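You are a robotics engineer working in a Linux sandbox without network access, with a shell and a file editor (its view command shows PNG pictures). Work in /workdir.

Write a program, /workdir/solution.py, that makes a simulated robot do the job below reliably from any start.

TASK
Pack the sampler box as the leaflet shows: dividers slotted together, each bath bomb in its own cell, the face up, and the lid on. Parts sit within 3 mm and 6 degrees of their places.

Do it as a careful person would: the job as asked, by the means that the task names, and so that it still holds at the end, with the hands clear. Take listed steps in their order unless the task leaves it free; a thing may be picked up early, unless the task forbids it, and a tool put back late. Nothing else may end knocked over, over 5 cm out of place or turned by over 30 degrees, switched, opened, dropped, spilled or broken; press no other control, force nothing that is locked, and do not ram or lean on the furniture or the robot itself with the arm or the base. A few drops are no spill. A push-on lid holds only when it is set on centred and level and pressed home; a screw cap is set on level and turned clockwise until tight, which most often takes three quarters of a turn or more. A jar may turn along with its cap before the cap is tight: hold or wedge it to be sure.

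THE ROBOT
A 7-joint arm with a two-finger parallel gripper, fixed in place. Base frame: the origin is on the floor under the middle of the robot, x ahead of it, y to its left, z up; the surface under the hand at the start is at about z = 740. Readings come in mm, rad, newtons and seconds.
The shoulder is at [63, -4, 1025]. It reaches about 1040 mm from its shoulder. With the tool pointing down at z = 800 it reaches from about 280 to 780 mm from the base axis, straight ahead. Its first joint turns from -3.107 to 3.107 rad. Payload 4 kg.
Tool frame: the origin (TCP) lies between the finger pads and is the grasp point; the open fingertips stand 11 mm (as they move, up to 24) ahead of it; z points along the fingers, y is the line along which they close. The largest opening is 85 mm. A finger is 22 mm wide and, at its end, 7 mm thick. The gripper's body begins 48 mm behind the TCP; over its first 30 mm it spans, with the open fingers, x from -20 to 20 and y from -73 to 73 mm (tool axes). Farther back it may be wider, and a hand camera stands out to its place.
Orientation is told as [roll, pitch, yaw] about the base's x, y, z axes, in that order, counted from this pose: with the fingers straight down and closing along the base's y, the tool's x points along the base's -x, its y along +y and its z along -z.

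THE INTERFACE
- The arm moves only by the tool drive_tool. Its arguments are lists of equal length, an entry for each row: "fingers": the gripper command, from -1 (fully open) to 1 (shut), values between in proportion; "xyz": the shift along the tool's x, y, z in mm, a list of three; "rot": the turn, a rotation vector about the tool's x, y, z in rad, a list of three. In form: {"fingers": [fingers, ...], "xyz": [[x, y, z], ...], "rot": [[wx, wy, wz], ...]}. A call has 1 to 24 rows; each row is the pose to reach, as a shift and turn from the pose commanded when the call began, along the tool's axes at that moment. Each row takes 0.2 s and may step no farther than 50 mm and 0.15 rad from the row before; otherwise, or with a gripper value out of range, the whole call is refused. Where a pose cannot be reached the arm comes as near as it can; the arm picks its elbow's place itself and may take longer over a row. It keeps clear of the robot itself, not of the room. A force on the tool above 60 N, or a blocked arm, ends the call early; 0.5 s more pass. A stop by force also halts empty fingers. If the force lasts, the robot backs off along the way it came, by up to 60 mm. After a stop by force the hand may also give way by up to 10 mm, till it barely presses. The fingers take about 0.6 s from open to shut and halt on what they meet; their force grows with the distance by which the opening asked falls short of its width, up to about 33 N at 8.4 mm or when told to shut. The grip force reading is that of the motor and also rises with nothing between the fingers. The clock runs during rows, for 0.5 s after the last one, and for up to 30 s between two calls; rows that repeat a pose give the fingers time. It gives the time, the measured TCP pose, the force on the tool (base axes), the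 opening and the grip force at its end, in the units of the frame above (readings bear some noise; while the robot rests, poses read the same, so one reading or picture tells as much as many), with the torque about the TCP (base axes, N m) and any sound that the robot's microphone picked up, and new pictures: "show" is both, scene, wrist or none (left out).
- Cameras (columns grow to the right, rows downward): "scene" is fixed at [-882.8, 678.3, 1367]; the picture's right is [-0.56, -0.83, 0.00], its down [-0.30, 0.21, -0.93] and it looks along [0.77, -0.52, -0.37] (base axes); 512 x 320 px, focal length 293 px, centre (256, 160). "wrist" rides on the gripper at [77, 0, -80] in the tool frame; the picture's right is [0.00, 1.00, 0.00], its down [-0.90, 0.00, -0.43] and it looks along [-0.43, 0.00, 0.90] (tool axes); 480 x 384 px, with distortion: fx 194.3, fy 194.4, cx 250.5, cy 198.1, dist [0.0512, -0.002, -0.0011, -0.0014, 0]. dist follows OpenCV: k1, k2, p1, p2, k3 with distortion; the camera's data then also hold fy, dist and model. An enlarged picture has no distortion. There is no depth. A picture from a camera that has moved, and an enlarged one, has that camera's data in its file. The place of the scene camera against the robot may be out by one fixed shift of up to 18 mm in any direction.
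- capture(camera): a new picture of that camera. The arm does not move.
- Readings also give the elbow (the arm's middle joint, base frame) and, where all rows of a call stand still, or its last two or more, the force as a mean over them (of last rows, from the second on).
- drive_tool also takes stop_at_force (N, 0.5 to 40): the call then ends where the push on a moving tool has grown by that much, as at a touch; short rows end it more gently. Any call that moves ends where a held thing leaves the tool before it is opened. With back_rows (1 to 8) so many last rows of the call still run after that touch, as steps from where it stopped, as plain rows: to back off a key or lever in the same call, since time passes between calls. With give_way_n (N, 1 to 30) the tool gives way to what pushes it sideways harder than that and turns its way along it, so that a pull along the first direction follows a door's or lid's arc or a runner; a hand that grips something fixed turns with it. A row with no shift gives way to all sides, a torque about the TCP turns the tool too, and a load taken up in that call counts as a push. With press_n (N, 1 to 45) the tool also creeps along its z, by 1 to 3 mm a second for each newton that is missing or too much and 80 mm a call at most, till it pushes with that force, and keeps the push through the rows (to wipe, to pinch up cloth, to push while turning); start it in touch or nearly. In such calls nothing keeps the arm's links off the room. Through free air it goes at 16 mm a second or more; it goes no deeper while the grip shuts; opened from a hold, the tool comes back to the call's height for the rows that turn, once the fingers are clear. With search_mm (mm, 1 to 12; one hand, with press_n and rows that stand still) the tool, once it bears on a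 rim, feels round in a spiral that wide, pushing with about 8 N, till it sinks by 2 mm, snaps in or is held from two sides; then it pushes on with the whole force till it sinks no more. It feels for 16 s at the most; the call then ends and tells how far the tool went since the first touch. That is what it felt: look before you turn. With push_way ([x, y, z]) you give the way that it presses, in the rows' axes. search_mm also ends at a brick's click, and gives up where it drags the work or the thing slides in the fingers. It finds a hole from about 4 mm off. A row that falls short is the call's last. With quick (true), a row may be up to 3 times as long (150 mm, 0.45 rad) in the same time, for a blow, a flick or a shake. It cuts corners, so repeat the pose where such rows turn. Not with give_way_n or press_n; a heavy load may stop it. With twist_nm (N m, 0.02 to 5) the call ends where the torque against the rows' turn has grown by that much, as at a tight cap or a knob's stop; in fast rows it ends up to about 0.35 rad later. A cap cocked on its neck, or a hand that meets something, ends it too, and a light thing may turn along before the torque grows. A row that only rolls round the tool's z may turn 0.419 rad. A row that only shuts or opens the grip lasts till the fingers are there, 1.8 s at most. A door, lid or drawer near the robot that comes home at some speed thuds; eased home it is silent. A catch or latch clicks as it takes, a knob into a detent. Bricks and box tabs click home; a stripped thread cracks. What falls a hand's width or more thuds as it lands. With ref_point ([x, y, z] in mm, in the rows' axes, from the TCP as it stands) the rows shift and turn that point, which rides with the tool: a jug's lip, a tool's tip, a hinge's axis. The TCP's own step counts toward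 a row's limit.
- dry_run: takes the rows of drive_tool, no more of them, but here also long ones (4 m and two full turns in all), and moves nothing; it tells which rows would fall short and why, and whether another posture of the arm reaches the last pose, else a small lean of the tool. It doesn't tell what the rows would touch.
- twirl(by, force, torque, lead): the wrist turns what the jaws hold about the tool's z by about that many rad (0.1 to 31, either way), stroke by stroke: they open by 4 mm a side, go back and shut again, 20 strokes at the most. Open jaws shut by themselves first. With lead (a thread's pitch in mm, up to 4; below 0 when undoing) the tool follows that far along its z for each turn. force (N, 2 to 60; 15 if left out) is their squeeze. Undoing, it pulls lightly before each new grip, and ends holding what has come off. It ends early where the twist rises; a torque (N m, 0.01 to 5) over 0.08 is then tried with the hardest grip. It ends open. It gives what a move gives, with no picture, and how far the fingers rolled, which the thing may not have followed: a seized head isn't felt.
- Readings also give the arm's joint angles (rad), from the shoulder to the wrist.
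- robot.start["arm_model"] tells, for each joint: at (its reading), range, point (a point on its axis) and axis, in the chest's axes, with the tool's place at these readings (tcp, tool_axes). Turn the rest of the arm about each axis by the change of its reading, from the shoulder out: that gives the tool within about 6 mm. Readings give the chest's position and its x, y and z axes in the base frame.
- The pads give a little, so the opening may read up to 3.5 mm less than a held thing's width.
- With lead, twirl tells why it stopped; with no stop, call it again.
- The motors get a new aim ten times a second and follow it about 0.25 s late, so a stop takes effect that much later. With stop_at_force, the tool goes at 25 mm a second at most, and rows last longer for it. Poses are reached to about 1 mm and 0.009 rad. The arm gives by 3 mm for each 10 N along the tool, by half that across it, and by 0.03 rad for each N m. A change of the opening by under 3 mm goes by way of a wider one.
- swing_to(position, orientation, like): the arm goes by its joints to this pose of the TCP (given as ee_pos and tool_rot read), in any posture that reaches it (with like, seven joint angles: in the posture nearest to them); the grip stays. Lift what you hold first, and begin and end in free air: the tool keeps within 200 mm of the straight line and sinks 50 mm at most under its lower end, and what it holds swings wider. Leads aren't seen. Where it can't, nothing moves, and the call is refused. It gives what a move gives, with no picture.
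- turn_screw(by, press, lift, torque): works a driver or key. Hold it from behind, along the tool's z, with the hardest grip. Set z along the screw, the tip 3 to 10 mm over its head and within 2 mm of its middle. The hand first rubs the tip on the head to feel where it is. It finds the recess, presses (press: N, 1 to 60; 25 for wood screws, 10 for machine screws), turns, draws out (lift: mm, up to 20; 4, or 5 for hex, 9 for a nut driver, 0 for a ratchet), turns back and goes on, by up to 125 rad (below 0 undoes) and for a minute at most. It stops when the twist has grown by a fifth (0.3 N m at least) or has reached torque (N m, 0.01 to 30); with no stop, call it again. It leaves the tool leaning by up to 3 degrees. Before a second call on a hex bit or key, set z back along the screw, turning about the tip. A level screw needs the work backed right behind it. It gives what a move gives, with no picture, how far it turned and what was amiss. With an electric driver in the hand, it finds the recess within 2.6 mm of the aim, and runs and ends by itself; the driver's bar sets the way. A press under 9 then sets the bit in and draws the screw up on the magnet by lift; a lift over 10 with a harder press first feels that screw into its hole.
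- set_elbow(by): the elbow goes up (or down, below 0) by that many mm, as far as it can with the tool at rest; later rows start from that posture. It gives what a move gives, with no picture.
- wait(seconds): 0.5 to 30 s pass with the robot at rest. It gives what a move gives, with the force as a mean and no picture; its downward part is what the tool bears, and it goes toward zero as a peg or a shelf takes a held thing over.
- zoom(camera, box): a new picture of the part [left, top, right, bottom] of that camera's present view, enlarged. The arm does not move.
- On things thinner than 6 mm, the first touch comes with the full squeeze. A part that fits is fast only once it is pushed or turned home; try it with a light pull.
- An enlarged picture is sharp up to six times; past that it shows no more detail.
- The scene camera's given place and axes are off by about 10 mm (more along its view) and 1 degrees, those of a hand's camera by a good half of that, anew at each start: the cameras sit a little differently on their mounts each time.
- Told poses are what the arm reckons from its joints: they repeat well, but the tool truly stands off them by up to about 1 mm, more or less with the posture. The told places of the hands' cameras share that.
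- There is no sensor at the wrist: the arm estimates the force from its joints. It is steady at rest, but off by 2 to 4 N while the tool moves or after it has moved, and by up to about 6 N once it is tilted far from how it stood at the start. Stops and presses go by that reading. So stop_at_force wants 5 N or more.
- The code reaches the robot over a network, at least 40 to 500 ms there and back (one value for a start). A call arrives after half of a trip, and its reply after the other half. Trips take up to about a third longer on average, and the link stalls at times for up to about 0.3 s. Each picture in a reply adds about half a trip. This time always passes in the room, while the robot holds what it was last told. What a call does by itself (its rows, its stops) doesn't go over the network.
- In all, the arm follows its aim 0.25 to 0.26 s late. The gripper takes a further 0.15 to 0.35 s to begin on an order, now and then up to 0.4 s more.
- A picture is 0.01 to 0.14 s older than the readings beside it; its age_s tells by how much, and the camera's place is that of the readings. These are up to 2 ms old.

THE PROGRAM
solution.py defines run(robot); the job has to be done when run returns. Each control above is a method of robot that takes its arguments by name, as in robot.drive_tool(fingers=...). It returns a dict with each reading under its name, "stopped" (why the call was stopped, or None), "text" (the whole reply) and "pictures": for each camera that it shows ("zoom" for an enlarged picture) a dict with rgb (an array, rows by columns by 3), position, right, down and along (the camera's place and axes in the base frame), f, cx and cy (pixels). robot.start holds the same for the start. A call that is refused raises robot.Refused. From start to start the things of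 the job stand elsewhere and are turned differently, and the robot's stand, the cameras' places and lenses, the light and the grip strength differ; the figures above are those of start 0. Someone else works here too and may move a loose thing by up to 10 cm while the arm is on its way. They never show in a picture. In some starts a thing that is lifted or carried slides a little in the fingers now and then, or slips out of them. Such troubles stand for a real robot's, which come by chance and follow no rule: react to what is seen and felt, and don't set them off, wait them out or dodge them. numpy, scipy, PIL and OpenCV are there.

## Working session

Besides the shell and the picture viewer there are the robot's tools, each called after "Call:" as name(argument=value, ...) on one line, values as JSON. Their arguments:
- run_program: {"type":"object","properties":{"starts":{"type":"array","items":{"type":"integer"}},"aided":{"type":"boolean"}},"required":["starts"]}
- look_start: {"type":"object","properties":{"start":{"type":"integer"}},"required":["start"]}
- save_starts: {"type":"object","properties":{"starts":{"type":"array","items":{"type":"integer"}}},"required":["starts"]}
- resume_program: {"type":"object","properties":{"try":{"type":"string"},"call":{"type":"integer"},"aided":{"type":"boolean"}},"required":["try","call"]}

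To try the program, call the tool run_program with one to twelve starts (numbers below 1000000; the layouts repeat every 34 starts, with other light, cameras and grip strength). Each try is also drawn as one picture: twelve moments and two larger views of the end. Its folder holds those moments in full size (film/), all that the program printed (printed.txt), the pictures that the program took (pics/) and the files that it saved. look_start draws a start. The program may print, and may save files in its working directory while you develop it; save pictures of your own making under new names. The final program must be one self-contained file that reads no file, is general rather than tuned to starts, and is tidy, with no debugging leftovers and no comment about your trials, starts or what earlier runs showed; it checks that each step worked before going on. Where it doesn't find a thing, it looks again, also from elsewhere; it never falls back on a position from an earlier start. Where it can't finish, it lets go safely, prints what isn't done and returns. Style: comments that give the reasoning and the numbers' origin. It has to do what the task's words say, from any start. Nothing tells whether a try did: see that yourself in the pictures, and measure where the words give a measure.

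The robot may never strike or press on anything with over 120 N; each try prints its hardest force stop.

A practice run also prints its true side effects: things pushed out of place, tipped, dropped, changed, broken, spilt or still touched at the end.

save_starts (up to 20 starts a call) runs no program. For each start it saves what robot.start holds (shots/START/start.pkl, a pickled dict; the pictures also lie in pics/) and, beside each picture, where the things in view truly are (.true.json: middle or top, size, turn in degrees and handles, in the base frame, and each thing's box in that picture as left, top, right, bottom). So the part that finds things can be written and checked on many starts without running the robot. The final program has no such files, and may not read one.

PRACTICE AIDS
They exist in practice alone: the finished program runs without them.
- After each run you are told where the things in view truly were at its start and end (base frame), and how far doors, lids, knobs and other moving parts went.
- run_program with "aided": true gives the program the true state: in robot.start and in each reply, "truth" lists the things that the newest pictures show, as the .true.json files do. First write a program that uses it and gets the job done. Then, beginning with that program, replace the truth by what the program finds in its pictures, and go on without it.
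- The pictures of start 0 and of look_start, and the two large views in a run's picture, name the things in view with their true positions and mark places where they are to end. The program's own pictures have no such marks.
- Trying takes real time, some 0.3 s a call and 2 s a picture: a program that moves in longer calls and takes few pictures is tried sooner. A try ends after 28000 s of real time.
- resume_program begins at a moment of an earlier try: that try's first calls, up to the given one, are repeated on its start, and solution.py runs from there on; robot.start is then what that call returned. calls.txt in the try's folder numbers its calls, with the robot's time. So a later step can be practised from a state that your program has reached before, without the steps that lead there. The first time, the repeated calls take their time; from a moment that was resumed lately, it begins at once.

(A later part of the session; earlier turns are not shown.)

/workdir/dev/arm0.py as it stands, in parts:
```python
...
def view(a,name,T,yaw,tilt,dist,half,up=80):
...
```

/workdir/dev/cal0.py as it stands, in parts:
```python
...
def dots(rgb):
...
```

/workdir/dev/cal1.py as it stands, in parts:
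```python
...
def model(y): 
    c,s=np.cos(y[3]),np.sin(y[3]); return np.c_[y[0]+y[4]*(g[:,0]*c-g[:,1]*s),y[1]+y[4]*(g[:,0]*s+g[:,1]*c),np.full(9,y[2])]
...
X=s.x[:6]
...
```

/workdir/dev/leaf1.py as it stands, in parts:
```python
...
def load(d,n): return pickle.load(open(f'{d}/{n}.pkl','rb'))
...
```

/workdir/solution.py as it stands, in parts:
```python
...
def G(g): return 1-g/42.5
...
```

```bash
mkdir -p /workdir/src; cd /workdir; cat > src/a_shapes.py <<'E'
"""Packs the sampler box: teal dividers, gold dividers, three rows of bath bombs, lid.

Everything is found with the wrist camera: first roughly, in a survey from high up,
then closely, by fitting each part's known outline to a near picture.  The camera's
mount is calibrated on the box's dots.  Each part is measured again in the fingers
before it goes in, and in the box afterwards; a step that failed is done anew.

Units are mm, rad and N.  A pose is a 4x4 matrix in the base frame.
"""
from types import SimpleNamespace

import cv2
import numpy as np
from scipy.ndimage import gaussian_filter1d, map_coordinates
from scipy.optimize import least_squares
from scipy.spatial.transform import Rotation

rad = np.radians
inv = np.linalg.inv
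norm = np.linalg.norm


class Mishap(Exception):
    """A step did not work out; the text says how."""


# ---------------------------------------------------------------- geometry

UP = np.array([0.0, 0.0, 1.0])


def wrap(angle, period=2 * np.pi):
    return (angle + period / 2) % period - period / 2


def unit(v):
    return v / norm(v, axis=-1, keepdims=True)


def frame(place=(0, 0, 0), turn=(0, 0, 0)):
    """Pose from a place and a rotation vector."""
    pose = np.eye(4)
    pose[:3, :3] = Rotation.from_rotvec(turn).as_matrix()
    pose[:3, 3] = place
    return pose


def upright(place, yaw=0.0):
    return frame(place, yaw * UP)


def yaw_of(pose):
    return np.arctan2(pose[..., 1, 0], pose[..., 0, 0])


def tilt_of(pose):
    return np.arccos(np.clip(pose[2, 2], -1, 1))


def apply(pose, points):
    return points @ pose[:3, :3].T + pose[:3, 3]


def shifted(poses, by):
    poses = poses.copy()
    poses[..., :3, 3] += by
    return poses


def apart(a, b):
    """Distance and angle between poses."""
    trace = (a[..., :3, :3] * b[..., :3, :3]).sum((-1, -2))
    return (norm(a[..., :3, 3] - b[..., :3, 3], axis=-1),
            np.arccos(np.clip((trace - 1) / 2, -1, 1)))


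def grid(*axes):
    """All combinations of the values, one to a row."""
    return np.stack(np.meshgrid(*axes, indexing='ij'), -1).reshape(-1, len(axes)).astype(float)


def ring(radius, z, count):
    angle = np.arange(count) * 2 * np.pi / count
    return np.c_[radius * np.cos(angle), radius * np.sin(angle), np.full(count, float(z))]


def fourfold(points):
    return np.vstack([apply(upright((0, 0, 0), k * np.pi / 2), points) for k in range(4)])


def hand_poses(rows):
    """Tool poses from rows of x, y, z, heading, pitch, roll.

    With all angles zero the fingers point down and the camera is on the +x side.
    The heading turns the camera's side about the vertical; a positive pitch swings
    the fingers toward that side, which lifts the camera.
    """
    rows = np.atleast_2d(rows)
    poses = np.tile(np.eye(4), (len(rows), 1, 1))
    turn = Rotation.from_euler('ZYX', rows[:, 3:] * [1, -1, 1])
    poses[:, :3, :3] = turn.as_matrix() * [1, -1, -1]
    poses[:, :3, 3] = rows[:, :3]
    return poses


# ---------------------------------------------------------------- the kit
# Sizes were measured in close pictures.  A part's origin is the middle of its underside.

TABLE = 740.0           # from the robot's description; the calibration refines it
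FLOOR, RIM = 4.0, 46.0  # the box's floor and rim above the table
CELL = 56.65            # from one dot on the box's floor to the next
DIVIDER = 28.0          # a divider's height
LID_TOP, LID_SEAT = 22.0, 28.0  # lid's top face above its edge; that edge above the table

# The dots' colours by cell.  The box's x runs along the purple dots, as do its guides.
DOTS = {(-1, 1): 'pink', (0, 1): 'blue', (1, 1): 'green',
        (-1, 0): 'purple', (0, 0): 'gold', (1, 0): 'purple',
        (-1, -1): 'green', (0, -1): 'blue', (1, -1): 'pink'}

# Hue (degrees) and usual strength of each colour in the plane of log(R/G) and log(B/G),
# counted from the table's own colour, so that light and colour cast drop out.
COLOURS = {'pink': (28, 0.25), 'purple': (70, 0.25), 'blue': (131, 0.35),
           'teal': (176, 0.45), 'green': (-148, 0.22), 'gold': (-76, 0.6)}


def block(centre, half, rounding=0.0):
    """An obstacle: a cuboid, grown all round by the rounding."""
    return frame(centre), np.array(half, float), rounding


def straight_edges(layer, across, along, z, way):
    """Edge samples on a square's four sides; the layer falls outward (1) or inward (-1)."""
    points = grid([across], along, [z])
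    same = np.ones((len(points), 1))
    return layer, fourfold(points), fourfold(same * [way, 0, 0]), fourfold(same * [0, 1, 0])


def dot_edges(cell, colour):
    out = ring(1, 0, 12)
    return colour, 9.8 * out + [*np.multiply(cell, CELL), FLOOR], out, np.cross(UP, out)


def kind(name, **facts):
    """What is known of a kind of thing.

    marks     (colour, points, weight): where that colour shows (+) and where not (-)
    yaws      the turns to try when scanning for it
    hull      corners of its convex body, whose outline shows in its colour
    edges     further edges: (layer, points, way in which the layer falls, tangents)
    solids    its body as an obstacle;  balls: the same as spheres, when it is carried
    symmetry  the turn about its axis after which it fits its place again
    takes     headings from which it can be taken;  puts: and put in its place
    leans     the hand's (pitch, roll) to choose from
    width     the opening that is read when it is held; opening, squeeze, release: as asked
    lift      the height by which it is clear of what it stood in
    """
    return SimpleNamespace(**{'name': name, 'hull': None, 'edges': [], **facts})


def every(step, span=360):
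    return rad(np.arange(0, span, step))


BOX = kind(
    'box', yaws=every(4, 180),
    # Half way up between a dot and a bath bomb lying on it: either will do.
    marks=[(colour, ring(4, 12, 3) + [*np.multiply(cell, CELL), 0], 1 / 9)
           for cell, colour in DOTS.items()],
    # The rim, 168 inside and 174 outside, is lit from above: brighter than all around it.
    edges=[straight_edges('light', across, np.linspace(-76, 76, 20), RIM, way)
           for across, way in ((84, -1), (87, 1))],
    solids=[block((x, y, RIM / 2), (1.5 if x else 87, 1.5 if y else 87, RIM / 2))
            for x, y in ((85.5, 0), (-85.5, 0), (0, 85.5), (0, -85.5))])
EMPTY_BOX = kind('box', edges=BOX.edges + [dot_edges(*dot) for dot in DOTS.items()])

# The leaflet is an A3 sheet that leans back by 28 degrees over a 420 x 193 base, on two
# ribs.  It is known by its three teal pictures of the lid.  Its solids are grown by
# 8 mm, as it is only seen from afar.
SHEET = frame((0, -96.5, 3), (rad(62), 0, 0))
SHEET_SIZE = (420.0, 297.0)
LID_PICTURES = np.array([[-102, 50, 0], [102, 46, 0], [50, 132, 0]], float)


def on_sheet(offsets):
    points = apply(SHEET, (LID_PICTURES[:, None] + offsets).reshape(-1, 3))
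    points[:, 2] = np.round(points[:, 2] / 8) * 8  # few heights make for a quick scan
    return points


LEAFLET = kind(
    'leaflet', yaws=every(3),
    marks=[('teal', on_sheet(grid([-15, 15], [-14, 14], [0])), 1),
           ('teal', on_sheet(grid([-48, 48], [-14, 14], [0])), -1)],
    solids=[(SHEET @ frame((0, 148.5, 0)), np.array([210, 148.5, 1.5]), 8.0)]
    + [block((x, 0.165 * z, z), (2, 96.5 - 0.36 * (z - 22), 22), 8.0)
       for x in (-126, 126) for z in range(22, 264, 44)])


def divider(colour):
    """A card 166 x 3 x 28 with bevelled corners.

    The fingers pinch it flat, so the hand can only lean in the card's own plane.
    """
    along = np.linspace(-72, 72, 13)
    return kind(
        colour + ' divider', colour=colour, yaws=every(2, 180),
        marks=[(colour, grid(along, [0], [24]), 1),
               (colour, grid(along, [-16, 16], [24]), -1),
               (colour, grid([-100, -92, 92, 100], [0], [24]), -0.5)],
        hull=np.vstack([grid([-x, x], [-1.5, 1.5], [z])
                        for x, z in ((81, 0), (83, 2), (83, 24), (80.5, DIVIDER))]),
        solids=[block((0, 0, 14), (83, 1.5, 14))],
        balls=grid(np.linspace(-76, 76, 9), [0], [7, 21], [7]),
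        symmetry=np.pi, takes=every(180), puts=every(180),
        leans=rad(grid(range(-15, 36, 5), [0])),
        width=3, opening=18, squeeze=0, release=14, lift=36)


def round_bomb(colour):
    """A ball of radius 19 with a belt of radius 20; its middle is 18 above its flat."""
    return kind(
        colour + ' bath bomb', colour=colour, yaws=[0.0],
        marks=[(colour, ring(13.5, 18, 12), 1), (colour, ring(30, 18, 16), -1)],
        hull=np.vstack([ring(19.4 * np.cos(a), 18 + 19.4 * np.sin(a), 36)
                        for a in rad(np.arange(-80, 81, 10))]),
        solids=[block((0, 0, 18), (0, 0, 0), 20)], balls=np.array([[0, 0, 18, 20.0]]),
        symmetry=rad(15), takes=every(15), puts=every(90),
        leans=rad(grid(range(0, 61, 6), [0])),
        width=35, opening=52, squeeze=27, release=39, lift=15)


TEAL, GOLD = divider('teal'), divider('gold')
ROUND = {colour: round_bomb(colour) for colour in ('pink', 'blue', 'green', 'purple')}

# The face: a straight band of radius 21 and height 10 under a dome that ends at 21.
FACE = kind(
    'face bath bomb', colour='gold', yaws=[0.0],
    marks=[('gold', ring(16, 12, 12), 1), ('gold', ring(30, 10, 16), -1)],
    hull=np.vstack([ring(r, z, 36) for r, z in
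                    ((21, 0), (21, 10), (18, 14.5), (14, 18), (8, 20.3), (2, 21))]),
    solids=[block((0, 0, 5), (5, 5, 0), 16)], balls=np.array([[0, 0, 10, 21.0]]),
    symmetry=np.pi, takes=every(15), puts=every(15), leans=rad(grid(range(0, 37, 6), [0])),
    width=41, opening=54, squeeze=31, release=48, lift=15)

# The lid is 182 square, crossed by ribbons 14.6 wide, and is carried by its bow.
LID = kind(
    'lid', colour='teal', yaws=every(3, 90),
    marks=[('teal', fourfold(grid([20, 82], [20, 82], [LID_TOP])), 0.6),
           ('teal', fourfold(grid([108], [-60, 60], [LID_TOP])), -0.4),
           ('pink', fourfold(grid([35, 60, 85], [0], [LID_TOP])), 0.4)],
    hull=grid([-91, 91], [-91, 91], [0, LID_TOP]),
    edges=[straight_edges('teal', across, np.r_[-86:-31:6, 32:87:6], LID_TOP, -np.sign(across))
           for across in (7.3,)],
    solids=[block((0, 0, 11), (91, 91, 11)), block((0, 0, 25), (0, 0, 0), 20)],
    balls=grid(np.linspace(-82, 82, 6), np.linspace(-82, 82, 6), [11], [13]),
    symmetry=np.pi / 2, takes=every(45), puts=every(45), leans=rad(grid(range(0, 37, 3), [0])),
    width=42, opening=62, squeeze=0, release=58, lift=25)

FACE_YAW = rad(0)

# The leaflet's steps in their order: the kind of part and its pose in the box.
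STEPS = (
    [(TEAL, upright((0, side * CELL / 2, FLOOR))) for side in (1, -1)]
    + [(GOLD, upright((side * CELL / 2, 0, FLOOR), np.pi / 2)) for side in (1, -1)]
    + [(ROUND.get(colour, FACE), upright((*np.multiply(cell, CELL), FLOOR), FACE_YAW * (colour == 'gold')))
       for cell, colour in DOTS.items()]
    + [(LID, upright((0, 0, LID_SEAT)))])


class Thing:
    """One thing on the table, in the hand or in the box."""

    def __init__(self, its_kind, pose):
        self.kind, self.pose = its_kind, pose

    @property
    def place(self):
        return self.pose[:3, 3]

    def solids(self):
        return [(self.pose @ pose, half, rounding) for pose, half, rounding in self.kind.solids]


# ---------------------------------------------------------------- the hand's shape

CAMERA = np.array([77.0, 0.0, -80.0])  # in the tool frame, from the robot's description


def tip_ahead(gap):
    """How far the fingertips stand ahead of the TCP (found by touching the table)."""
    return np.interp(gap, [20, 42, 60, 85], [24, 22.3, 18.8, 11])


def finger_balls(gap, side):
    """Spheres (x, y, z, radius; tool frame) for one finger and its linkage."""
    y, tip = gap / 2, tip_ahead(gap)
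    pad = grid([-8, 8], [y + 3.5], tip - np.array([3.5, 14, 25]), [3.5])
    links = [[0, y + 10, tip - 40, 14], [0, y + 20, tip - 55, 15],
             [0, 53, -65, 20], [0, 25, -68, 22]]
    return np.vstack([pad, links]) * [1, side, 1, 1]


def hand_balls(gap):
    """The whole hand: fingers, body, camera and cable plug, the last three with 3 mm to spare."""
    body = [[0, 48, -88, 21], [0, -48, -88, 21], [62, 25, -155, 27], [62, -25, -155, 27],
            [82, 0, -92, 31], [55, 0, -105, 23], [-50, 0, -118, 27]]
    return np.vstack([finger_balls(gap, 1), finger_balls(gap, -1), body,
                      grid([0], [0], range(-105, -320, -35), [49])])
E
cat > src/b_vision.py <<'E'


# ---------------------------------------------------------------- pictures

class Eyes:
    """What all pictures share: the camera's true seat, the table's colour, the leaflet."""

    def __init__(self):
        self.mount = np.eye(4)   # true camera in the frame of the told one
        self.neutral = np.zeros(2, np.float32)
        self.sheet = None        # pose of the leaflet's sheet, which hides things

    def hidden(self, eye, points):
        """Whether the sheet stands between the eye and the points."""
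        if self.sheet is None:
            return np.zeros(np.broadcast(eye, points).shape[:-1], bool)
        to_sheet = inv(self.sheet)
        a, b = apply(to_sheet, eye), apply(to_sheet, points)
        share = a[..., 2:] / (a[..., 2:] - b[..., 2:] + 1e-9)
        hit = a + share * (b - a)
        return ((a[..., 2] * b[..., 2] < 0) & (abs(hit[..., 0]) < SHEET_SIZE[0] / 2)
                & (hit[..., 1] > -10) & (hit[..., 1] < SHEET_SIZE[1]))


def camera_pose(data):
    pose = frame(data['position'])
    u, _, v = np.linalg.svd(np.array([data['right'], data['down'], data['along']]).T)
    pose[:3, :3] = u @ v  # the told axes are rounded
    return pose


def to_pixels(data, local):
    """Points in the camera's axes to (column, row); OpenCV's lens model."""
    depth = np.maximum(local[..., 2], 1e-3)
    x, y = np.clip(local[..., 0] / depth, -3, 3), np.clip(local[..., 1] / depth, -3, 3)
    if 'dist' in data:
        k1, k2, p1, p2, k3 = data['dist']
        r2 = np.minimum(x * x + y * y, 4)  # the polynomial turns back far outside the picture
        k = 1 + r2 * (k1 + r2 * (k2 + r2 * k3))
        x, y = (x * k + 2 * p1 * x * y + p2 * (r2 + 2 * x * x),
                y * k + 2 * p2 * x * y + p1 * (r2 + 2 * y * y))
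    return np.stack([data['cx'] + data['f'] * x, data['cy'] + data.get('fy', data['f']) * y], -1)


class Picture:
    """A wrist picture that can be read at points in space."""

    def __init__(self, eyes, data, hand, gap):
        self.eyes, self.data, self.hand, self.gap = eyes, data, hand, gap
        self.told = camera_pose(data)
        # A light blur takes out the grain; the 8 keeps dark pixels from seeming coloured.
        rgb = cv2.GaussianBlur(data['rgb'].astype(np.float32), (0, 0), 0.6 * max(1, data['f'] / 300))
        self.light = rgb.mean(2) / np.percentile(rgb.mean(2), 80)
        self.chroma = np.log((rgb[..., [0, 2]] + 8) / (rgb[..., 1:2] + 8))
        self.layers = {}

    @property
    def camera(self):
        return self.told @ self.eyes.mount

    @property
    def eye(self):
        return self.camera[:3, 3]

    def pixels(self, points):
        # The told centre counts from the picture's corner, array indices from a pixel's middle.
        return to_pixels(self.data, apply(inv(self.camera), points)) - 0.5

    def fingers(self):
        """Mask of the pixels that the fingers cover."""
        mask = np.zeros(self.light.shape, np.uint8)
        around = unit(grid([-1, 1], [-1, 1], [-1, 1])) * 1.5
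        for side in (1, -1):
            balls = finger_balls(self.gap, side)
            for group in (balls[:6], balls[4:7], balls[6:]):
                shell = (group[:, None, :3] + group[:, None, 3:] * around).reshape(-1, 3)
                corners = np.round(self.pixels(apply(self.hand, shell))).astype(np.int32)
                cv2.fillConvexPoly(mask, cv2.convexHull(corners), 1)
        return mask > 0

    def layer(self, name):
        """Brightness, or how much of a colour each pixel has (0 to 1); NaN on the fingers."""
        if name not in self.layers:
            if name == 'light':
                value = self.light.copy()
            else:
                hue, strength = COLOURS[name]
                c, s = np.cos(rad(hue)), np.sin(rad(hue))
                chroma = self.chroma - self.eyes.neutral
                # Nothing is left 34 degrees off the hue; neighbouring hues are 36 or more apart.
                value = np.clip((chroma @ [c, s] - 1.5 * abs(chroma @ [-s, c])) / strength, 0, 1)
            value[self.fingers()] = np.nan
            self.layers[name] = value
        return self.layers[name]

    def read(self, name, points):
        """A layer's values at these points; NaN where they are not seen."""
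        where = np.moveaxis(self.pixels(points)[..., ::-1], -1, 0)
        value = map_coordinates(self.layer(name), where, order=1, cval=np.nan, prefilter=False)
        value[self.eyes.hidden(self.eye, points)] = np.nan
        return value


SCAN_STEP = 3.0  # as wide as a divider, so that none falls between the grid's lines


def top_view(pictures, layer, xy, z):
    """A layer mapped onto a level plane; steep and near views count most."""
    points = np.dstack([xy, np.full(xy.shape[:2], z)])
    total, weights = 0.0, 1e-12
    for picture in pictures:
        value = picture.read(layer, points)
        weight = np.isfinite(value) * (100 / norm(points - picture.eye, axis=-1)) ** 6
        total, weights = total + weight * np.nan_to_num(value), weights + weight
    return (total / weights).astype(np.float32)


def scan(pictures, its_kind, middle, radius, count=1):
    """The best matches of a kind's colour marks around a place: (score up to 1, pose)."""
    n = int(radius / SCAN_STEP)
    pad = int(max(norm(points[:, :2], axis=1).max() for _, points, _ in its_kind.marks) / SCAN_STEP) + 1
    axis = np.arange(-n - pad, n + pad + 1) * SCAN_STEP
    xy = np.stack(np.meshgrid(middle[0] + axis, middle[1] + axis, indexing='ij'), -1)
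    views = {key: top_view(pictures, key[0], xy, middle[2] + key[1])
             for key in {(layer, z) for layer, points, _ in its_kind.marks for z in points[:, 2]}}
    best = np.full((2 * n + 1, 2 * n + 1), -1, np.float32)
    best_yaw = np.zeros_like(best)
    for yaw in its_kind.yaws:
        score = np.zeros_like(best)
        for layer, points, weight in its_kind.marks:
            cells = np.round(apply(upright((0, 0, 0), yaw), points) / SCAN_STEP).astype(int) + pad
            for (i, j, _), z in zip(cells, points[:, 2]):
                score += weight / len(points) * views[layer, z][i:i + 2 * n + 1, j:j + 2 * n + 1]
        best_yaw[score > best] = yaw
        best = np.maximum(best, score)
    xy, found = xy[pad:-pad, pad:-pad], []
    for _ in range(count):
        at = np.unravel_index(best.argmax(), best.shape)
        pose = upright((*xy[at], middle[2]), float(best_yaw[at]))
        found.append((float(best[at]), pose))
        # No second match inside this one: blank its body and 22 mm around it.
        half = abs(its_kind.hull).max(0)[:2] if its_kind.hull is not None else np.zeros(2)
        local = (xy - pose[:2, 3]) @ pose[:2, :2]
        best[(abs(local) < half * [1.5, 1] + 18).all(-1)] = -1
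    return found


def outline(picture, corners):
    """Samples on a convex body's outline: points, outward normals and tangents."""
    order = cv2.convexHull(picture.pixels(corners).astype(np.float32), returnPoints=False)[:, 0]
    points, tangents = [], []
    for a, b in zip(corners[order], corners[np.roll(order, -1)]):
        count = int(norm(b - a) / 6) + 1
        points += [a + (b - a) * (k + 0.5) / count for k in range(count)]
        tangents += [unit(b - a)] * count
    points, tangents = np.array(points), np.array(tangents)
    normals = unit(np.cross(points - picture.eye, tangents))
    normals *= np.sign(((points - corners.mean(0)) * normals).sum(1))[:, None]
    return points, normals, tangents


def find_edges(picture, its_kind, pose, reach):
    """Looks for a kind's edges within reach of where the pose puts them.

    Each edge found spans a plane with the eye.  Gives the model's points (its own
    frame), the normals of those planes, the edges' contrast, and how many were in view.
    """
    groups = [(layer, apply(pose, points), way @ pose[:3, :3].T, along @ pose[:3, :3].T)
              for layer, points, way, along in its_kind.edges]
    if its_kind.hull is not None:
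        groups.append((its_kind.colour, *outline(picture, apply(pose, its_kind.hull))))
    step = 0.25
    offsets = np.arange(-reach - 1, reach + 1.01, step)
    found, in_view = [], 0
    for layer, points, ways, tangents in groups:
        line = points[:, None] + offsets[:, None] * ways[:, None]
        profile = np.mean([picture.read(layer, line + t * tangents[:, None]) for t in (-0.8, 0, 0.8)], 0)
        seen = np.isfinite(profile).all(1)
        in_view += seen.sum()
        fall = -gaussian_filter1d(np.nan_to_num(profile), 0.4 / step, order=1, mode='nearest') / step
        peak = fall[:, 3:-3].argmax(1) + 3
        left, top, right = (fall[np.arange(len(peak)), peak + k] for k in (-1, 0, 1))
        good = seen & (top > np.maximum(left, right)) & (top > (0.02 if layer == 'light' else 0.05))
        exact = offsets[peak] + step * (left - right) / (2 * (left - 2 * top + right) - 1e-9)
        planes = unit(np.cross(points + exact[:, None] * ways - picture.eye, tangents))
        contrast = np.minimum(top / (0.12 if layer == 'light' else 0.25), 1)
        found.append(np.c_[apply(inv(pose), points), planes, contrast][good])
    found = np.vstack(found)
    return found[:, :3], found[:, 3:6], found[:, 6], in_view


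def fit(pictures, its_kind, pose, doubt, reaches=(6, 4, 2.5, 1.5, 1.5)):
    """Refines a pose on the edges in the pictures.

    doubt: how far the pose may be out along and about its own axes.  Also gives the
    share of the edge samples in view that lie on the result, in the worst picture.
    """
    first, share = pose, 0.0
    for reach in reaches:
        edges = [find_edges(picture, its_kind, pose, reach) for picture in pictures]
        points, planes, contrast = (np.concatenate([e[k] for e in edges]) for k in range(3))
        eyes = np.vstack([np.tile(p.eye, (len(e[0]), 1)) for p, e in zip(pictures, edges)])
        if len(points) < 8:
            return first, 0.0
        for _ in range(5):
            miss = ((apply(pose, points) - eyes) * planes).sum(1)
            local = planes @ pose[:3, :3]
            slope = np.c_[local, np.cross(points, local)]
            # Edges are good to about 0.5 mm; those far off belong to something else.
            weight = contrast / (1 + (miss / (reach / 3)) ** 2) ** 2 / 0.5 ** 2
            moved = inv(first) @ pose
            drift = np.r_[moved[:3, 3], Rotation.from_matrix(moved[:3, :3]).as_rotvec()]
            stiff = 1 / np.square(doubt)
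            change = -np.linalg.solve(slope.T * weight @ slope + np.diag(stiff),
                                      slope.T @ (weight * miss) + stiff * drift)
            pose = pose @ frame(change[:3], change[3:])
        hits = np.split(abs(miss) < 1.0, np.cumsum([len(e[0]) for e in edges])[:-1])
        share = min(hit.sum() / max(e[3], 12) for hit, e in zip(hits, edges))
    return pose, share
E
cat > dev/lib.py <<'E'
import sys,pickle,glob,os,time
src=''.join(open(f).read() for f in sorted(glob.glob('/workdir/src/[a-e]_*.py')))
exec(compile(src,'/tmp/joined.py','exec')); open('/tmp/joined.py','w').write(src)
def told_hand(last):
    T=frame(last['ee_pos']); T[:3,:3]=Rotation.from_euler('xyz',last['tool_rot']).as_matrix()*[-1,1,-1]; return T
_s=pickle.load(open('/workdir/shots/5/start.pkl','rb')); SEAT=inv(told_hand(_s))@camera_pose(_s['pictures']['wrist'])
def oldpic(eyes,d,n,gap=85):
    v=pickle.load(open(f'/workdir/runs/{d}/{n}.pkl','rb')); p=Picture(eyes,v['pic'],camera_pose(v['pic'])@inv(SEAT),gap); p.truth=v['last'].get('truth',[]); return p
def draw(p,things=(),scale=2,mask=True,edges=True,pts=None):
    im=p.data['rgb'][:,:,::-1].copy()
    if mask: im[p.fingers()]=(im[p.fingers()]*.7+[60,0,0]).astype(np.uint8)
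    im=cv2.resize(im,None,fx=scale,fy=scale,interpolation=cv2.INTER_CUBIC)
    def dot(P,c):
        for q in (p.pixels(P)+.5)*scale-.5: cv2.circle(im,tuple(int(round(v*16)) for v in q),16,c,-1,cv2.LINE_AA,4)
    for k,pose in things:
        for e in k.edges: dot(apply(pose,e[1]),(0,0,255))
        if k.hull is not None: dot(outline(p,apply(pose,k.hull))[0],(0,0,255))
        if k is LEAFLET:
            for T,h,r in k.solids: dot(apply(pose@T,grid([-1,-.5,0,.5,1],[-1,1],[-1,1])*h),(255,0,0))
    if pts is not None: dot(pts,(0,255,0))
    return im
def sheet(ims,cols,name='m'):
    h=max(i.shape[0] for i in ims); w=max(i.shape[1] for i in ims)
    ims=[cv2.copyMakeBorder(i,0,h-i.shape[0],0,w-i.shape[1],0) for i in ims]
    while len(ims)%cols: ims.append(np.zeros_like(ims[0]))
    cv2.imwrite(f'/workdir/pics/{name}.png',np.vstack([np.hstack(ims[i:i+cols]) for i in range(0,len(ims),cols)]))
def show(pose): return '(%.1f %.1f %.1f | %.1f tilt %.1f)'%(*pose[:3,3],np.degrees(yaw_of(pose)),np.degrees(tilt_of(pose)))
E
cat > dev/t1.py <<'E'
exec(open('/workdir/dev/lib.py').read())
ims=[]
for s in (5,9,17,19):
    E=Eyes(); P=[oldpic(E,f'006_start{s}',f's{k}') for k in range(3)]
    ch=np.vstack([p.chroma[:230][p.light[:230]>.85] for p in P]); E.neutral=np.median(ch,0); print('start',s,E.neutral)
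    T={(t['name'],tuple(t['centre'])):t for p in P for t in p.truth}
    def near(pose):
        t=min(T.values(),key=lambda t:norm(t['centre'][:2]-pose[:2,3])); return t['name'][:10],(pose[:2,3]-t['centre'][:2]).round().tolist()
    mid=np.array([500,400,740.])
    t0=time.time(); sc,L=scan(P,LEAFLET,np.array([750,500,740.]),300)[0]; print('leaflet',round(sc,2),show(L),time.time()-t0); E.sheet=L@SHEET
    th=[(LEAFLET,L)]
    for k,c,z in[(BOX,2,0),(LID,2,4),(TEAL,4,4),(GOLD,4,4),(FACE,3,2)]+[(r,4,2) for r in ROUND.values()]:
        t0=time.time(); f=scan(P,k,mid+UP*z,560,c); print(k.name,'%.1fs'%(time.time()-t0),[(round(a,2),*near(b)) for a,b in f])
        th+=[(k,b) for a,b in f if a>.3]
    ims.append(draw(P[1],th,1.5))
sheet(ims,2)
E
python3 dev/t1.py
```

```text
start 5 [ 0.08098479 -0.10864981]
leaflet 0.96 (738.0 467.0 740.0 | -51.0 tilt 0.0) 0.17174792289733887
box 0.5s [(0.93, 'sampler bo', [-4.0, -5.0]), (0.34, 'mini bath ', [55.0, -52.0])]
lid 0.2s [(0.99, 'sampler li', [-9.0, -7.0]), (0.38, 'sampler li', [-96.0, 59.0])]
teal divider 0.3s [(0.55, 'card divid', [-9.0, -1.0]), (0.49, 'sampler li', [-24.0, -19.0]), (0.45, 'sampler li', [51.0, -58.0]), (0.41, 'card divid', [-12.0, 1.0])]
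gold divider 0.3s [(0.56, 'mini bath ', [-55.0, 314.0]), (0.51, 'mini bath ', [8.0, 269.0]), (0.3, 'card divid', [-6.0, -8.0]), (0.26, 'card divid', [-9.0, 0.0])]
face bath bomb 0.1s [(0.53, 'mini face ', [0.0, -4.0]), (0.32, 'mini bath ', [41.0, 317.0]), (0.2, 'sampler bo', [-13.0, -14.0])]
pink bath bomb 0.1s [(0.88, 'mini bath ', [-6.0, -10.0]), (0.78, 'mini bath ', [2.0, -12.0]), (0.64, 'sampler li', [-6.0, -7.0]), (0.43, 'sampler li', [-66.0, 32.0])]
blue bath bomb 0.1s [(0.88, 'mini bath ', [-7.0, -15.0]), (0.85, 'mini bath ', [-10.0, -13.0]), (0.46, 'mini bath ', [107.0, 263.0]), (0.46, 'mini bath ', [164.0, 206.0])]
green bath bomb 0.1s [(0.84, 'mini bath ', [3.0, -10.0]), (0.81, 'mini bath ', [-5.0, -10.0]), (0.35, 'sampler bo', [5.0, -83.0]), (0.28, 'sampler bo', [2.0, 82.0])]
purple bath bomb 0.1s [(0.98, 'mini bath ', [5.0, -13.0]), (0.98, 'mini bath ', [-2.0, -4.0]), (0.38, 'sampler bo', [41.0, 34.0]), (0.32, 'sampler bo', [-34.0, -44.0])]
start 9 [ 0.00676259 -0.04985774]
leaflet 0.61 (834.0 206.0 740.0 | -150.0 tilt 0.0) 0.14081406593322754
box 0.4s [(0.8, 'sampler bo', [-5.0, 3.0]), (0.29, 'mini bath ', [-29.0, -20.0])]
lid 0.2s [(0.17, 'sampler li', [-15.0, 2.0]), (0.14, 'mini bath ', [130.0, -74.0])]
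teal divider 0.3s [(0.67, 'sampler li', [-60.0, 68.0]), (0.45, 'card divid', [-11.0, 12.0]), (0.31, 'card divid', [-10.0, 14.0]), (0.25, 'card divid', [-47.0, 101.0])]
gold divider 0.3s [(0.44, 'mini bath ', [-265.0, 307.0]), (0.4, 'card divid', [-4.0, -5.0]), (0.3, 'mini bath ', [8.0, 408.0]), (0.27, 'card divid', [28.0, -61.0])]
face bath bomb 0.1s [(0.46, 'mini face ', [-4.0, -3.0]), (0.18, 'card divid', [38.0, -38.0]), (0.18, 'sampler bo', [-14.0, -9.0])]
pink bath bomb 0.1s [(0.91, 'mini bath ', [-8.0, -2.0]), (0.9, 'mini bath ', [-7.0, -2.0]), (0.31, 'sampler bo', [-77.0, 12.0]), (0.27, 'sampler bo', [73.0, -3.0])]
blue bath bomb 0.1s [(0.68, 'mini bath ', [2.0, 1.0]), (0.65, 'mini bath ', [-5.0, -2.0]), (0.47, 'mini bath ', [-169.0, 304.0]), (0.44, 'mini bath ', [-115.0, 247.0])]
green bath bomb 0.1s [(0.78, 'mini bath ', [-3.0, 2.0]), (0.77, 'mini bath ', [-7.0, -3.0]), (0.28, 'sampler bo', [-5.0, -78.0]), (0.27, 'sampler bo', [-11.0, 75.0])]
purple bath bomb 0.1s [(0.94, 'mini bath ', [-1.0, -3.0]), (0.88, 'mini bath ', [-10.0, -8.0]), (0.33, 'sampler bo', [-41.0, -27.0]), (0.29, 'sampler bo', [25.0, 36.0])]
start 17 [ 0.02872414 -0.09005439]
leaflet 0.81 (738.0 683.0 740.0 | -42.0 tilt 0.0) 0.1357107162475586
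box 0.4s [(0.72, 'sampler bo', [1.0, 2.0]), (0.28, 'mini bath ', [53.0, -69.0])]
lid 0.2s [(0.93, 'sampler li', [3.0, 4.0]), (0.33, 'sampler li', [78.0, -77.0])]
teal divider 0.3s [(0.57, 'card divid', [2.0, 2.0]), (0.49, 'card divid', [2.0, 4.0]), (0.43, 'sampler li', [-9.0, -14.0]), (0.34, 'card divid', [29.0, 23.0])]
gold divider 0.3s [(0.58, 'card divid', [2.0, -1.0]), (0.5, 'card divid', [5.0, -3.0]), (0.13, 'mini face ', [21.0, -7.0]), (0.12, 'mini bath ', [-119.0, 185.0])]
face bath bomb 0.1s [(0.44, 'mini face ', [3.0, 5.0]), (0.22, 'card divid', [-46.0, 35.0]), (0.19, 'card divid', [32.0, -46.0])]
pink bath bomb 0.1s [(0.86, 'mini bath ', [2.0, 5.0]), (0.81, 'mini bath ', [4.0, 6.0]), (0.66, 'sampler li', [15.0, 10.0]), (0.43, 'sampler li', [51.0, -56.0])]
blue bath bomb 0.1s [(0.7, 'mini bath ', [0.0, 5.0]), (0.68, 'mini bath ', [4.0, 7.0]), (0.23, 'sampler bo', [37.0, 29.0]), (0.21, 'sampler bo', [-50.0, -40.0])]
green bath bomb 0.1s [(0.79, 'mini bath ', [5.0, 2.0]), (0.73, 'mini bath ', [5.0, 3.0]), (0.26, 'sampler bo', [70.0, -13.0]), (0.25, 'mini bath ', [62.0, -51.0])]
purple bath bomb 0.1s [(0.92, 'mini bath ', [1.0, 2.0]), (0.84, 'mini bath ', [0.0, 1.0]), (0.3, 'sampler bo', [-41.0, 41.0]), (0.29, 'sampler bo', [28.0, -46.0])]
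start 19 [ 0.043607   -0.06046991]
leaflet 0.55 (786.0 242.0 740.0 | -120.0 tilt 0.0) 0.1365644931793213
box 0.4s [(0.75, 'sampler bo', [3.0, 12.0]), (0.32, 'mini bath ', [11.0, -57.0])]
lid 0.2s [(0.1, 'mini bath ', [-25.0, -32.0]), (0.09, 'sampler li', [-54.0, 108.0])]
teal divider 0.3s [(0.41, 'sampler li', [-84.0, 54.0]), (0.36, 'card divid', [-6.0, 18.0]), (0.34, 'card divid', [-5.0, 19.0]), (0.22, 'mini bath ', [293.0, 177.0])]
gold divider 0.3s [(0.51, 'mini face ', [-4.0, 285.0]), (0.47, 'mini face ', [-79.0, 309.0]), (0.31, 'card divid', [-1.0, 11.0]), (0.22, 'mini face ', [-22.0, 294.0])]
face bath bomb 0.1s [(0.5, 'mini face ', [-7.0, 3.0]), (0.21, 'card divid', [34.0, -40.0]), (0.18, 'sampler bo', [12.0, 3.0])]
pink bath bomb 0.1s [(0.7, 'mini bath ', [-1.0, 13.0]), (0.63, 'mini bath ', [-2.0, 11.0]), (0.3, 'sampler bo', [0.0, -69.0]), (0.24, 'sampler bo', [3.0, 84.0])]
blue bath bomb 0.1s [(0.71, 'mini bath ', [-4.0, 6.0]), (0.65, 'mini bath ', [7.0, 6.0]), (0.53, 'mini face ', [95.0, 279.0]), (0.52, 'mini face ', [152.0, 219.0])]
green bath bomb 0.1s [(0.73, 'mini bath ', [-3.0, 4.0]), (0.7, 'mini bath ', [-5.0, 6.0]), (0.3, 'sampler bo', [-69.0, 15.0]), (0.29, 'sampler bo', [84.0, 0.0])]
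purple bath bomb 0.1s [(0.86, 'mini bath ', [-4.0, 9.0]), (0.85, 'mini bath ', [0.0, 12.0]), (0.33, 'sampler bo', [-39.0, 51.0]), (0.31, 'sampler bo', [39.0, -36.0])]
```

View /workdir/pics/m.png

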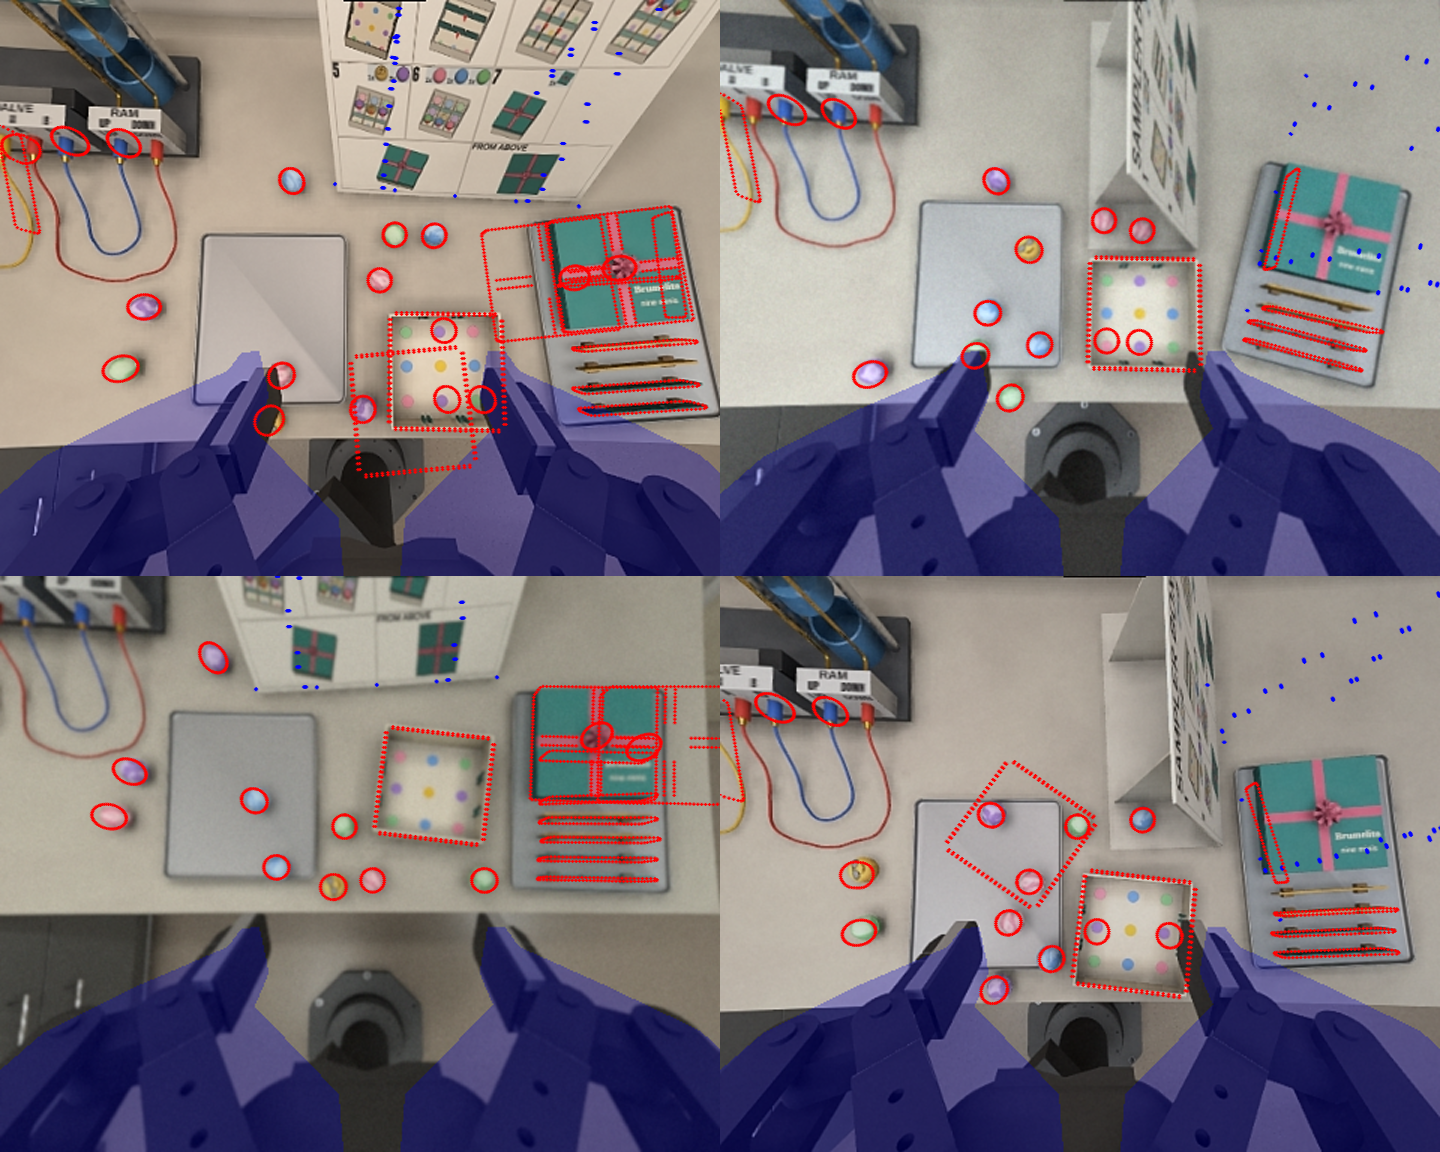

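```bash
cd /workdir; cat > dev/t2.py <<'E'
exec(open('/workdir/dev/lib.py').read())
from cal1 import X
E=Eyes(); E.mount=frame(X[:3],X[3:]); print(X)
P=[oldpic(E,'006_start5',f's{k}') for k in range(3)]+[oldpic(E,'008_start5',n) for n in('l0','l1','l2')]
ch=np.vstack([p.chroma[:230][p.light[:230]>.85] for p in P[:3]]); E.neutral=np.median(ch,0)
LEAFLET.yaws=every(1); sc,L=scan(P[:2],LEAFLET,np.array([750,480,740.]),60)[0]; print(sc,show(L))
ims=[]
for p in P[:2]:
    xs=np.arange(-220,220,.5); ys=np.arange(220,-10,-.5); G=np.stack(np.meshgrid(xs,ys),-1); G=np.dstack([G,0*G[...,0]])
    uv=p.pixels(apply(L@SHEET,G)).astype(np.float32); im=cv2.remap(p.data['rgb'][:,:,::-1],uv[...,0],uv[...,1],cv2.INTER_CUBIC)
    for k in range(-200,201,20):
        for j in range(0,220,20): cv2.circle(im,((k+220)*2,(220-j)*2),3 if k%100==0 and j%100==0 else 1,(0,0,255),-1)
    ims.append(im)
sheet(ims,1)
# colours of things
for s in (5,9,17,19):
    E=Eyes(); P=[oldpic(E,f'006_start{s}',f's{k}') for k in range(3)]
    ch=np.vstack([p.chroma[:230][p.light[:230]>.85] for p in P]); E.neutral=np.median(ch,0)
    for k in (FACE,ROUND['blue']):
        for sc,T in scan(P,k,np.array([500,400,742.]),560,3):
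            p=min(P,key=lambda p:norm(p.eye-T[:3,3])); uv=p.pixels(apply(T,np.vstack([ring(14,14,12),ring(6,16,4)]))).round().astype(int); c=p.chroma[uv[:,1].clip(0,383),uv[:,0].clip(0,479)]-E.neutral
            print(s,k.name,round(sc,2),T[:2,3],np.percentile(np.degrees(np.arctan2(c[:,1],c[:,0])),[20,50,80]).round(),np.percentile(norm(c,axis=1),[20,50,80,100]).round(2))
E
cd dev && cp t2.py /tmp/t2.py; cd /workdir; PYTHONPATH=dev python3 dev/t2.py
```

```text
Traceback (most recent call last):
  File "/workdir/dev/t2.py", line 1, in <module>
    exec(open('/workdir/dev/lib.py').read())
    ~~~~^^^^^^^^^^^^^^^^^^^^^^^^^^^^^^^^^^^^
  File "<string>", line 3, in <module>
  File "/tmp/joined.py", line 12, in <module>
    import cv2
ModuleNotFoundError: No module named 'cv2'
```

View /workdir/pics/m.png

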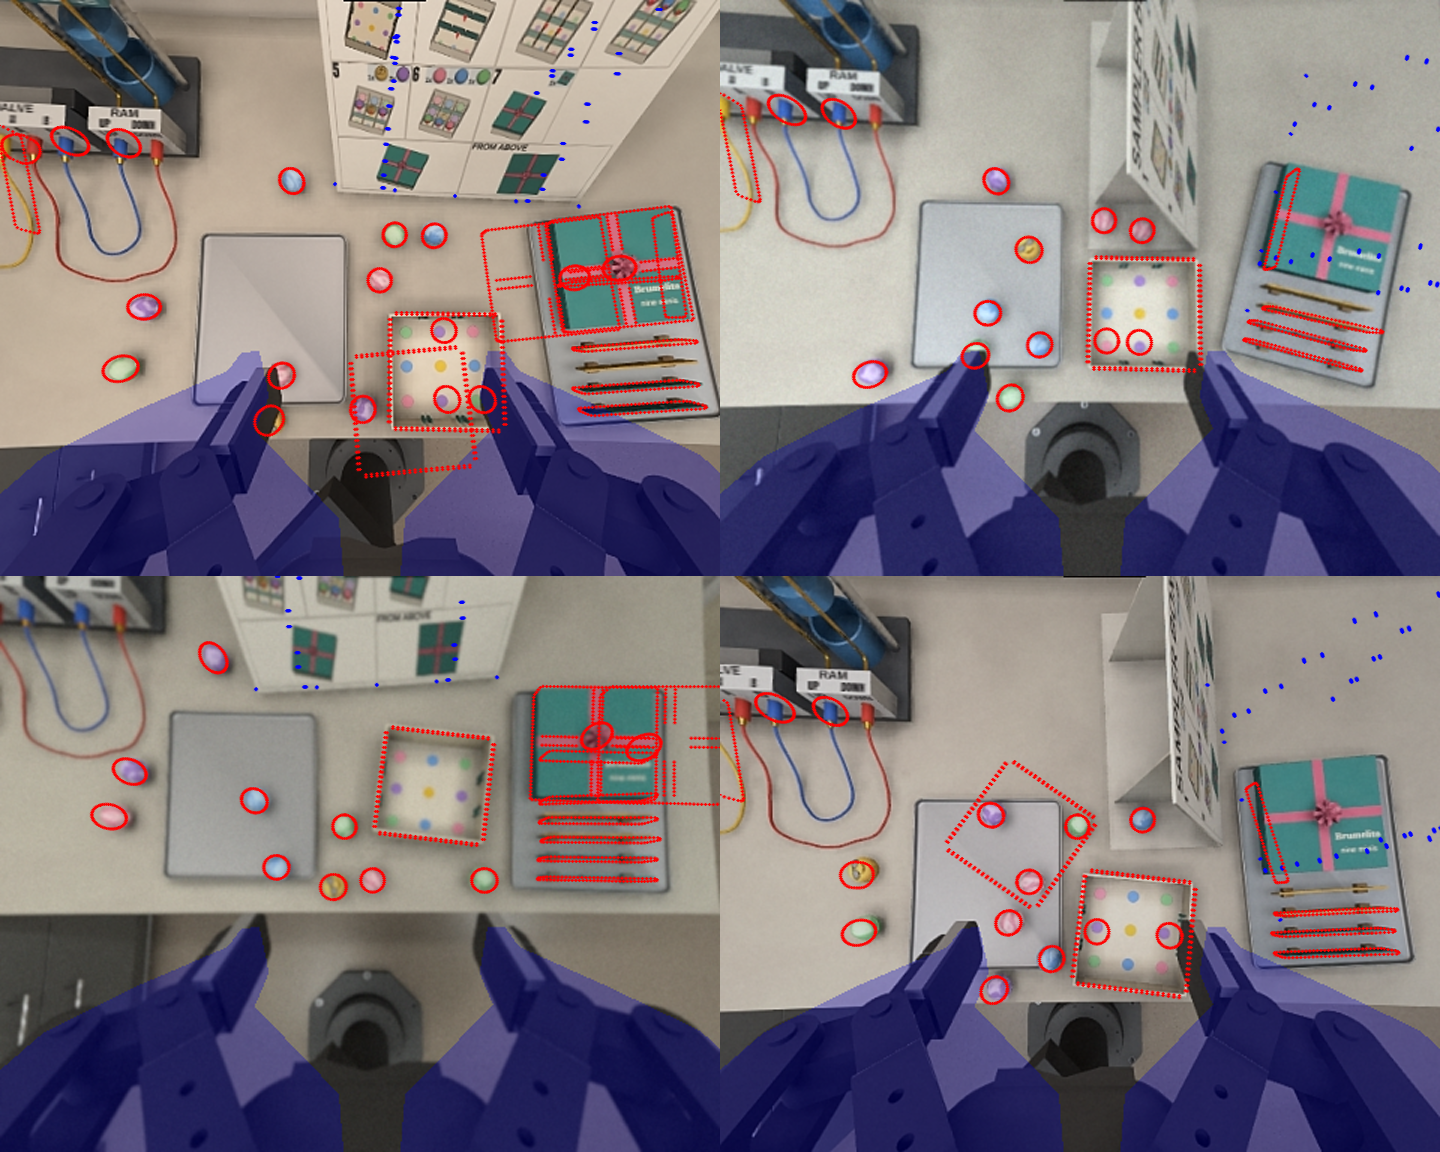

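```bash
cd /workdir; python3 dev/t2.py
```

```text
[-1.68244786e+00 -4.79374271e+00 -6.85272055e+00  6.81633497e-03
 -3.27349507e-03 -8.74666788e-03]
0.9911566972732544 (744.0 480.0 740.0 | -48.0 tilt 0.0)
5 face bath bomb 0.53 [179. 361.] [-81. -76. -75.] [0.3  0.44 0.53 0.68]
5 face bath bomb 0.32 [206. 958.] [-80. -77. -60.] [0.06 0.69 0.91 1.07]
5 face bath bomb 0.2 [425. 214.] [-132. -117.  -83.] [0.01 0.01 0.15 0.85]
5 blue bath bomb 0.88 [479. 616.] [131. 132. 132.] [0.28 0.31 0.36 0.42]
5 blue bath bomb 0.85 [581. 382.] [130. 132. 133.] [0.23 0.31 0.37 0.52]
5 blue bath bomb 0.46 [272. 904.] [109. 118. 122.] [0.12 0.43 0.64 0.81]
9 face bath bomb 0.46 [416. 517.] [-77. -75. -72.] [0.28 0.42 0.55 0.7 ]
9 face bath bomb 0.18 [650. 169.] [-67.  53. 122.] [0.05 0.08 0.23 0.54]
9 face bath bomb 0.18 [464. 295.] [-111.  -80.  -71.] [0.   0.01 0.13 0.88]
9 blue bath bomb 0.68 [320. 388.] [129. 131. 134.] [0.25 0.28 0.32 0.5 ]
9 blue bath bomb 0.65 [296. 484.] [131. 132. 133.] [0.24 0.27 0.31 0.39]
9 blue bath bomb 0.47 [299. 946.] [111. 115. 124.] [0.08 0.32 0.7  0.77]
17 face bath bomb 0.44 [371. 412.] [-79. -76. -73.] [0.24 0.39 0.48 0.62]
17 face bath bomb 0.22 [704. 220.] [-66. -57. 111.] [0.06 0.1  0.29 0.55]
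17 face bath bomb 0.19 [782. 139.] [-64. -55. 108.] [0.04 0.12 0.24 0.63]
17 blue bath bomb 0.7 [380. 604.] [130. 131. 132.] [0.25 0.28 0.32 0.36]
17 blue bath bomb 0.68 [329. 499.] [131. 132. 132.] [0.26 0.28 0.34 0.4 ]
17 blue bath bomb 0.23 [635. 436.] [-68.  31. 127.] [0.01 0.02 0.27 0.4 ]
19 face bath bomb 0.5 [161. 652.] [-81. -78. -75.] [0.27 0.42 0.52 0.62]
19 face bath bomb 0.18 [716.  40.] [-62.  96. 113.] [0.05 0.07 0.3  0.46]
19 face bath bomb 0.18 [422. 262.] [-90.  21. 151.] [0.01 0.02 0.08 0.78]
19 blue bath bomb 0.71 [554. 385.] [129. 131. 132.] [0.24 0.31 0.36 0.5 ]
19 blue bath bomb 0.65 [290. 331.] [128. 130. 132.] [0.27 0.3  0.34 0.5 ]
19 blue bath bomb 0.53 [263. 928.] [115. 117. 124.] [0.14 0.33 0.66 0.81]
```

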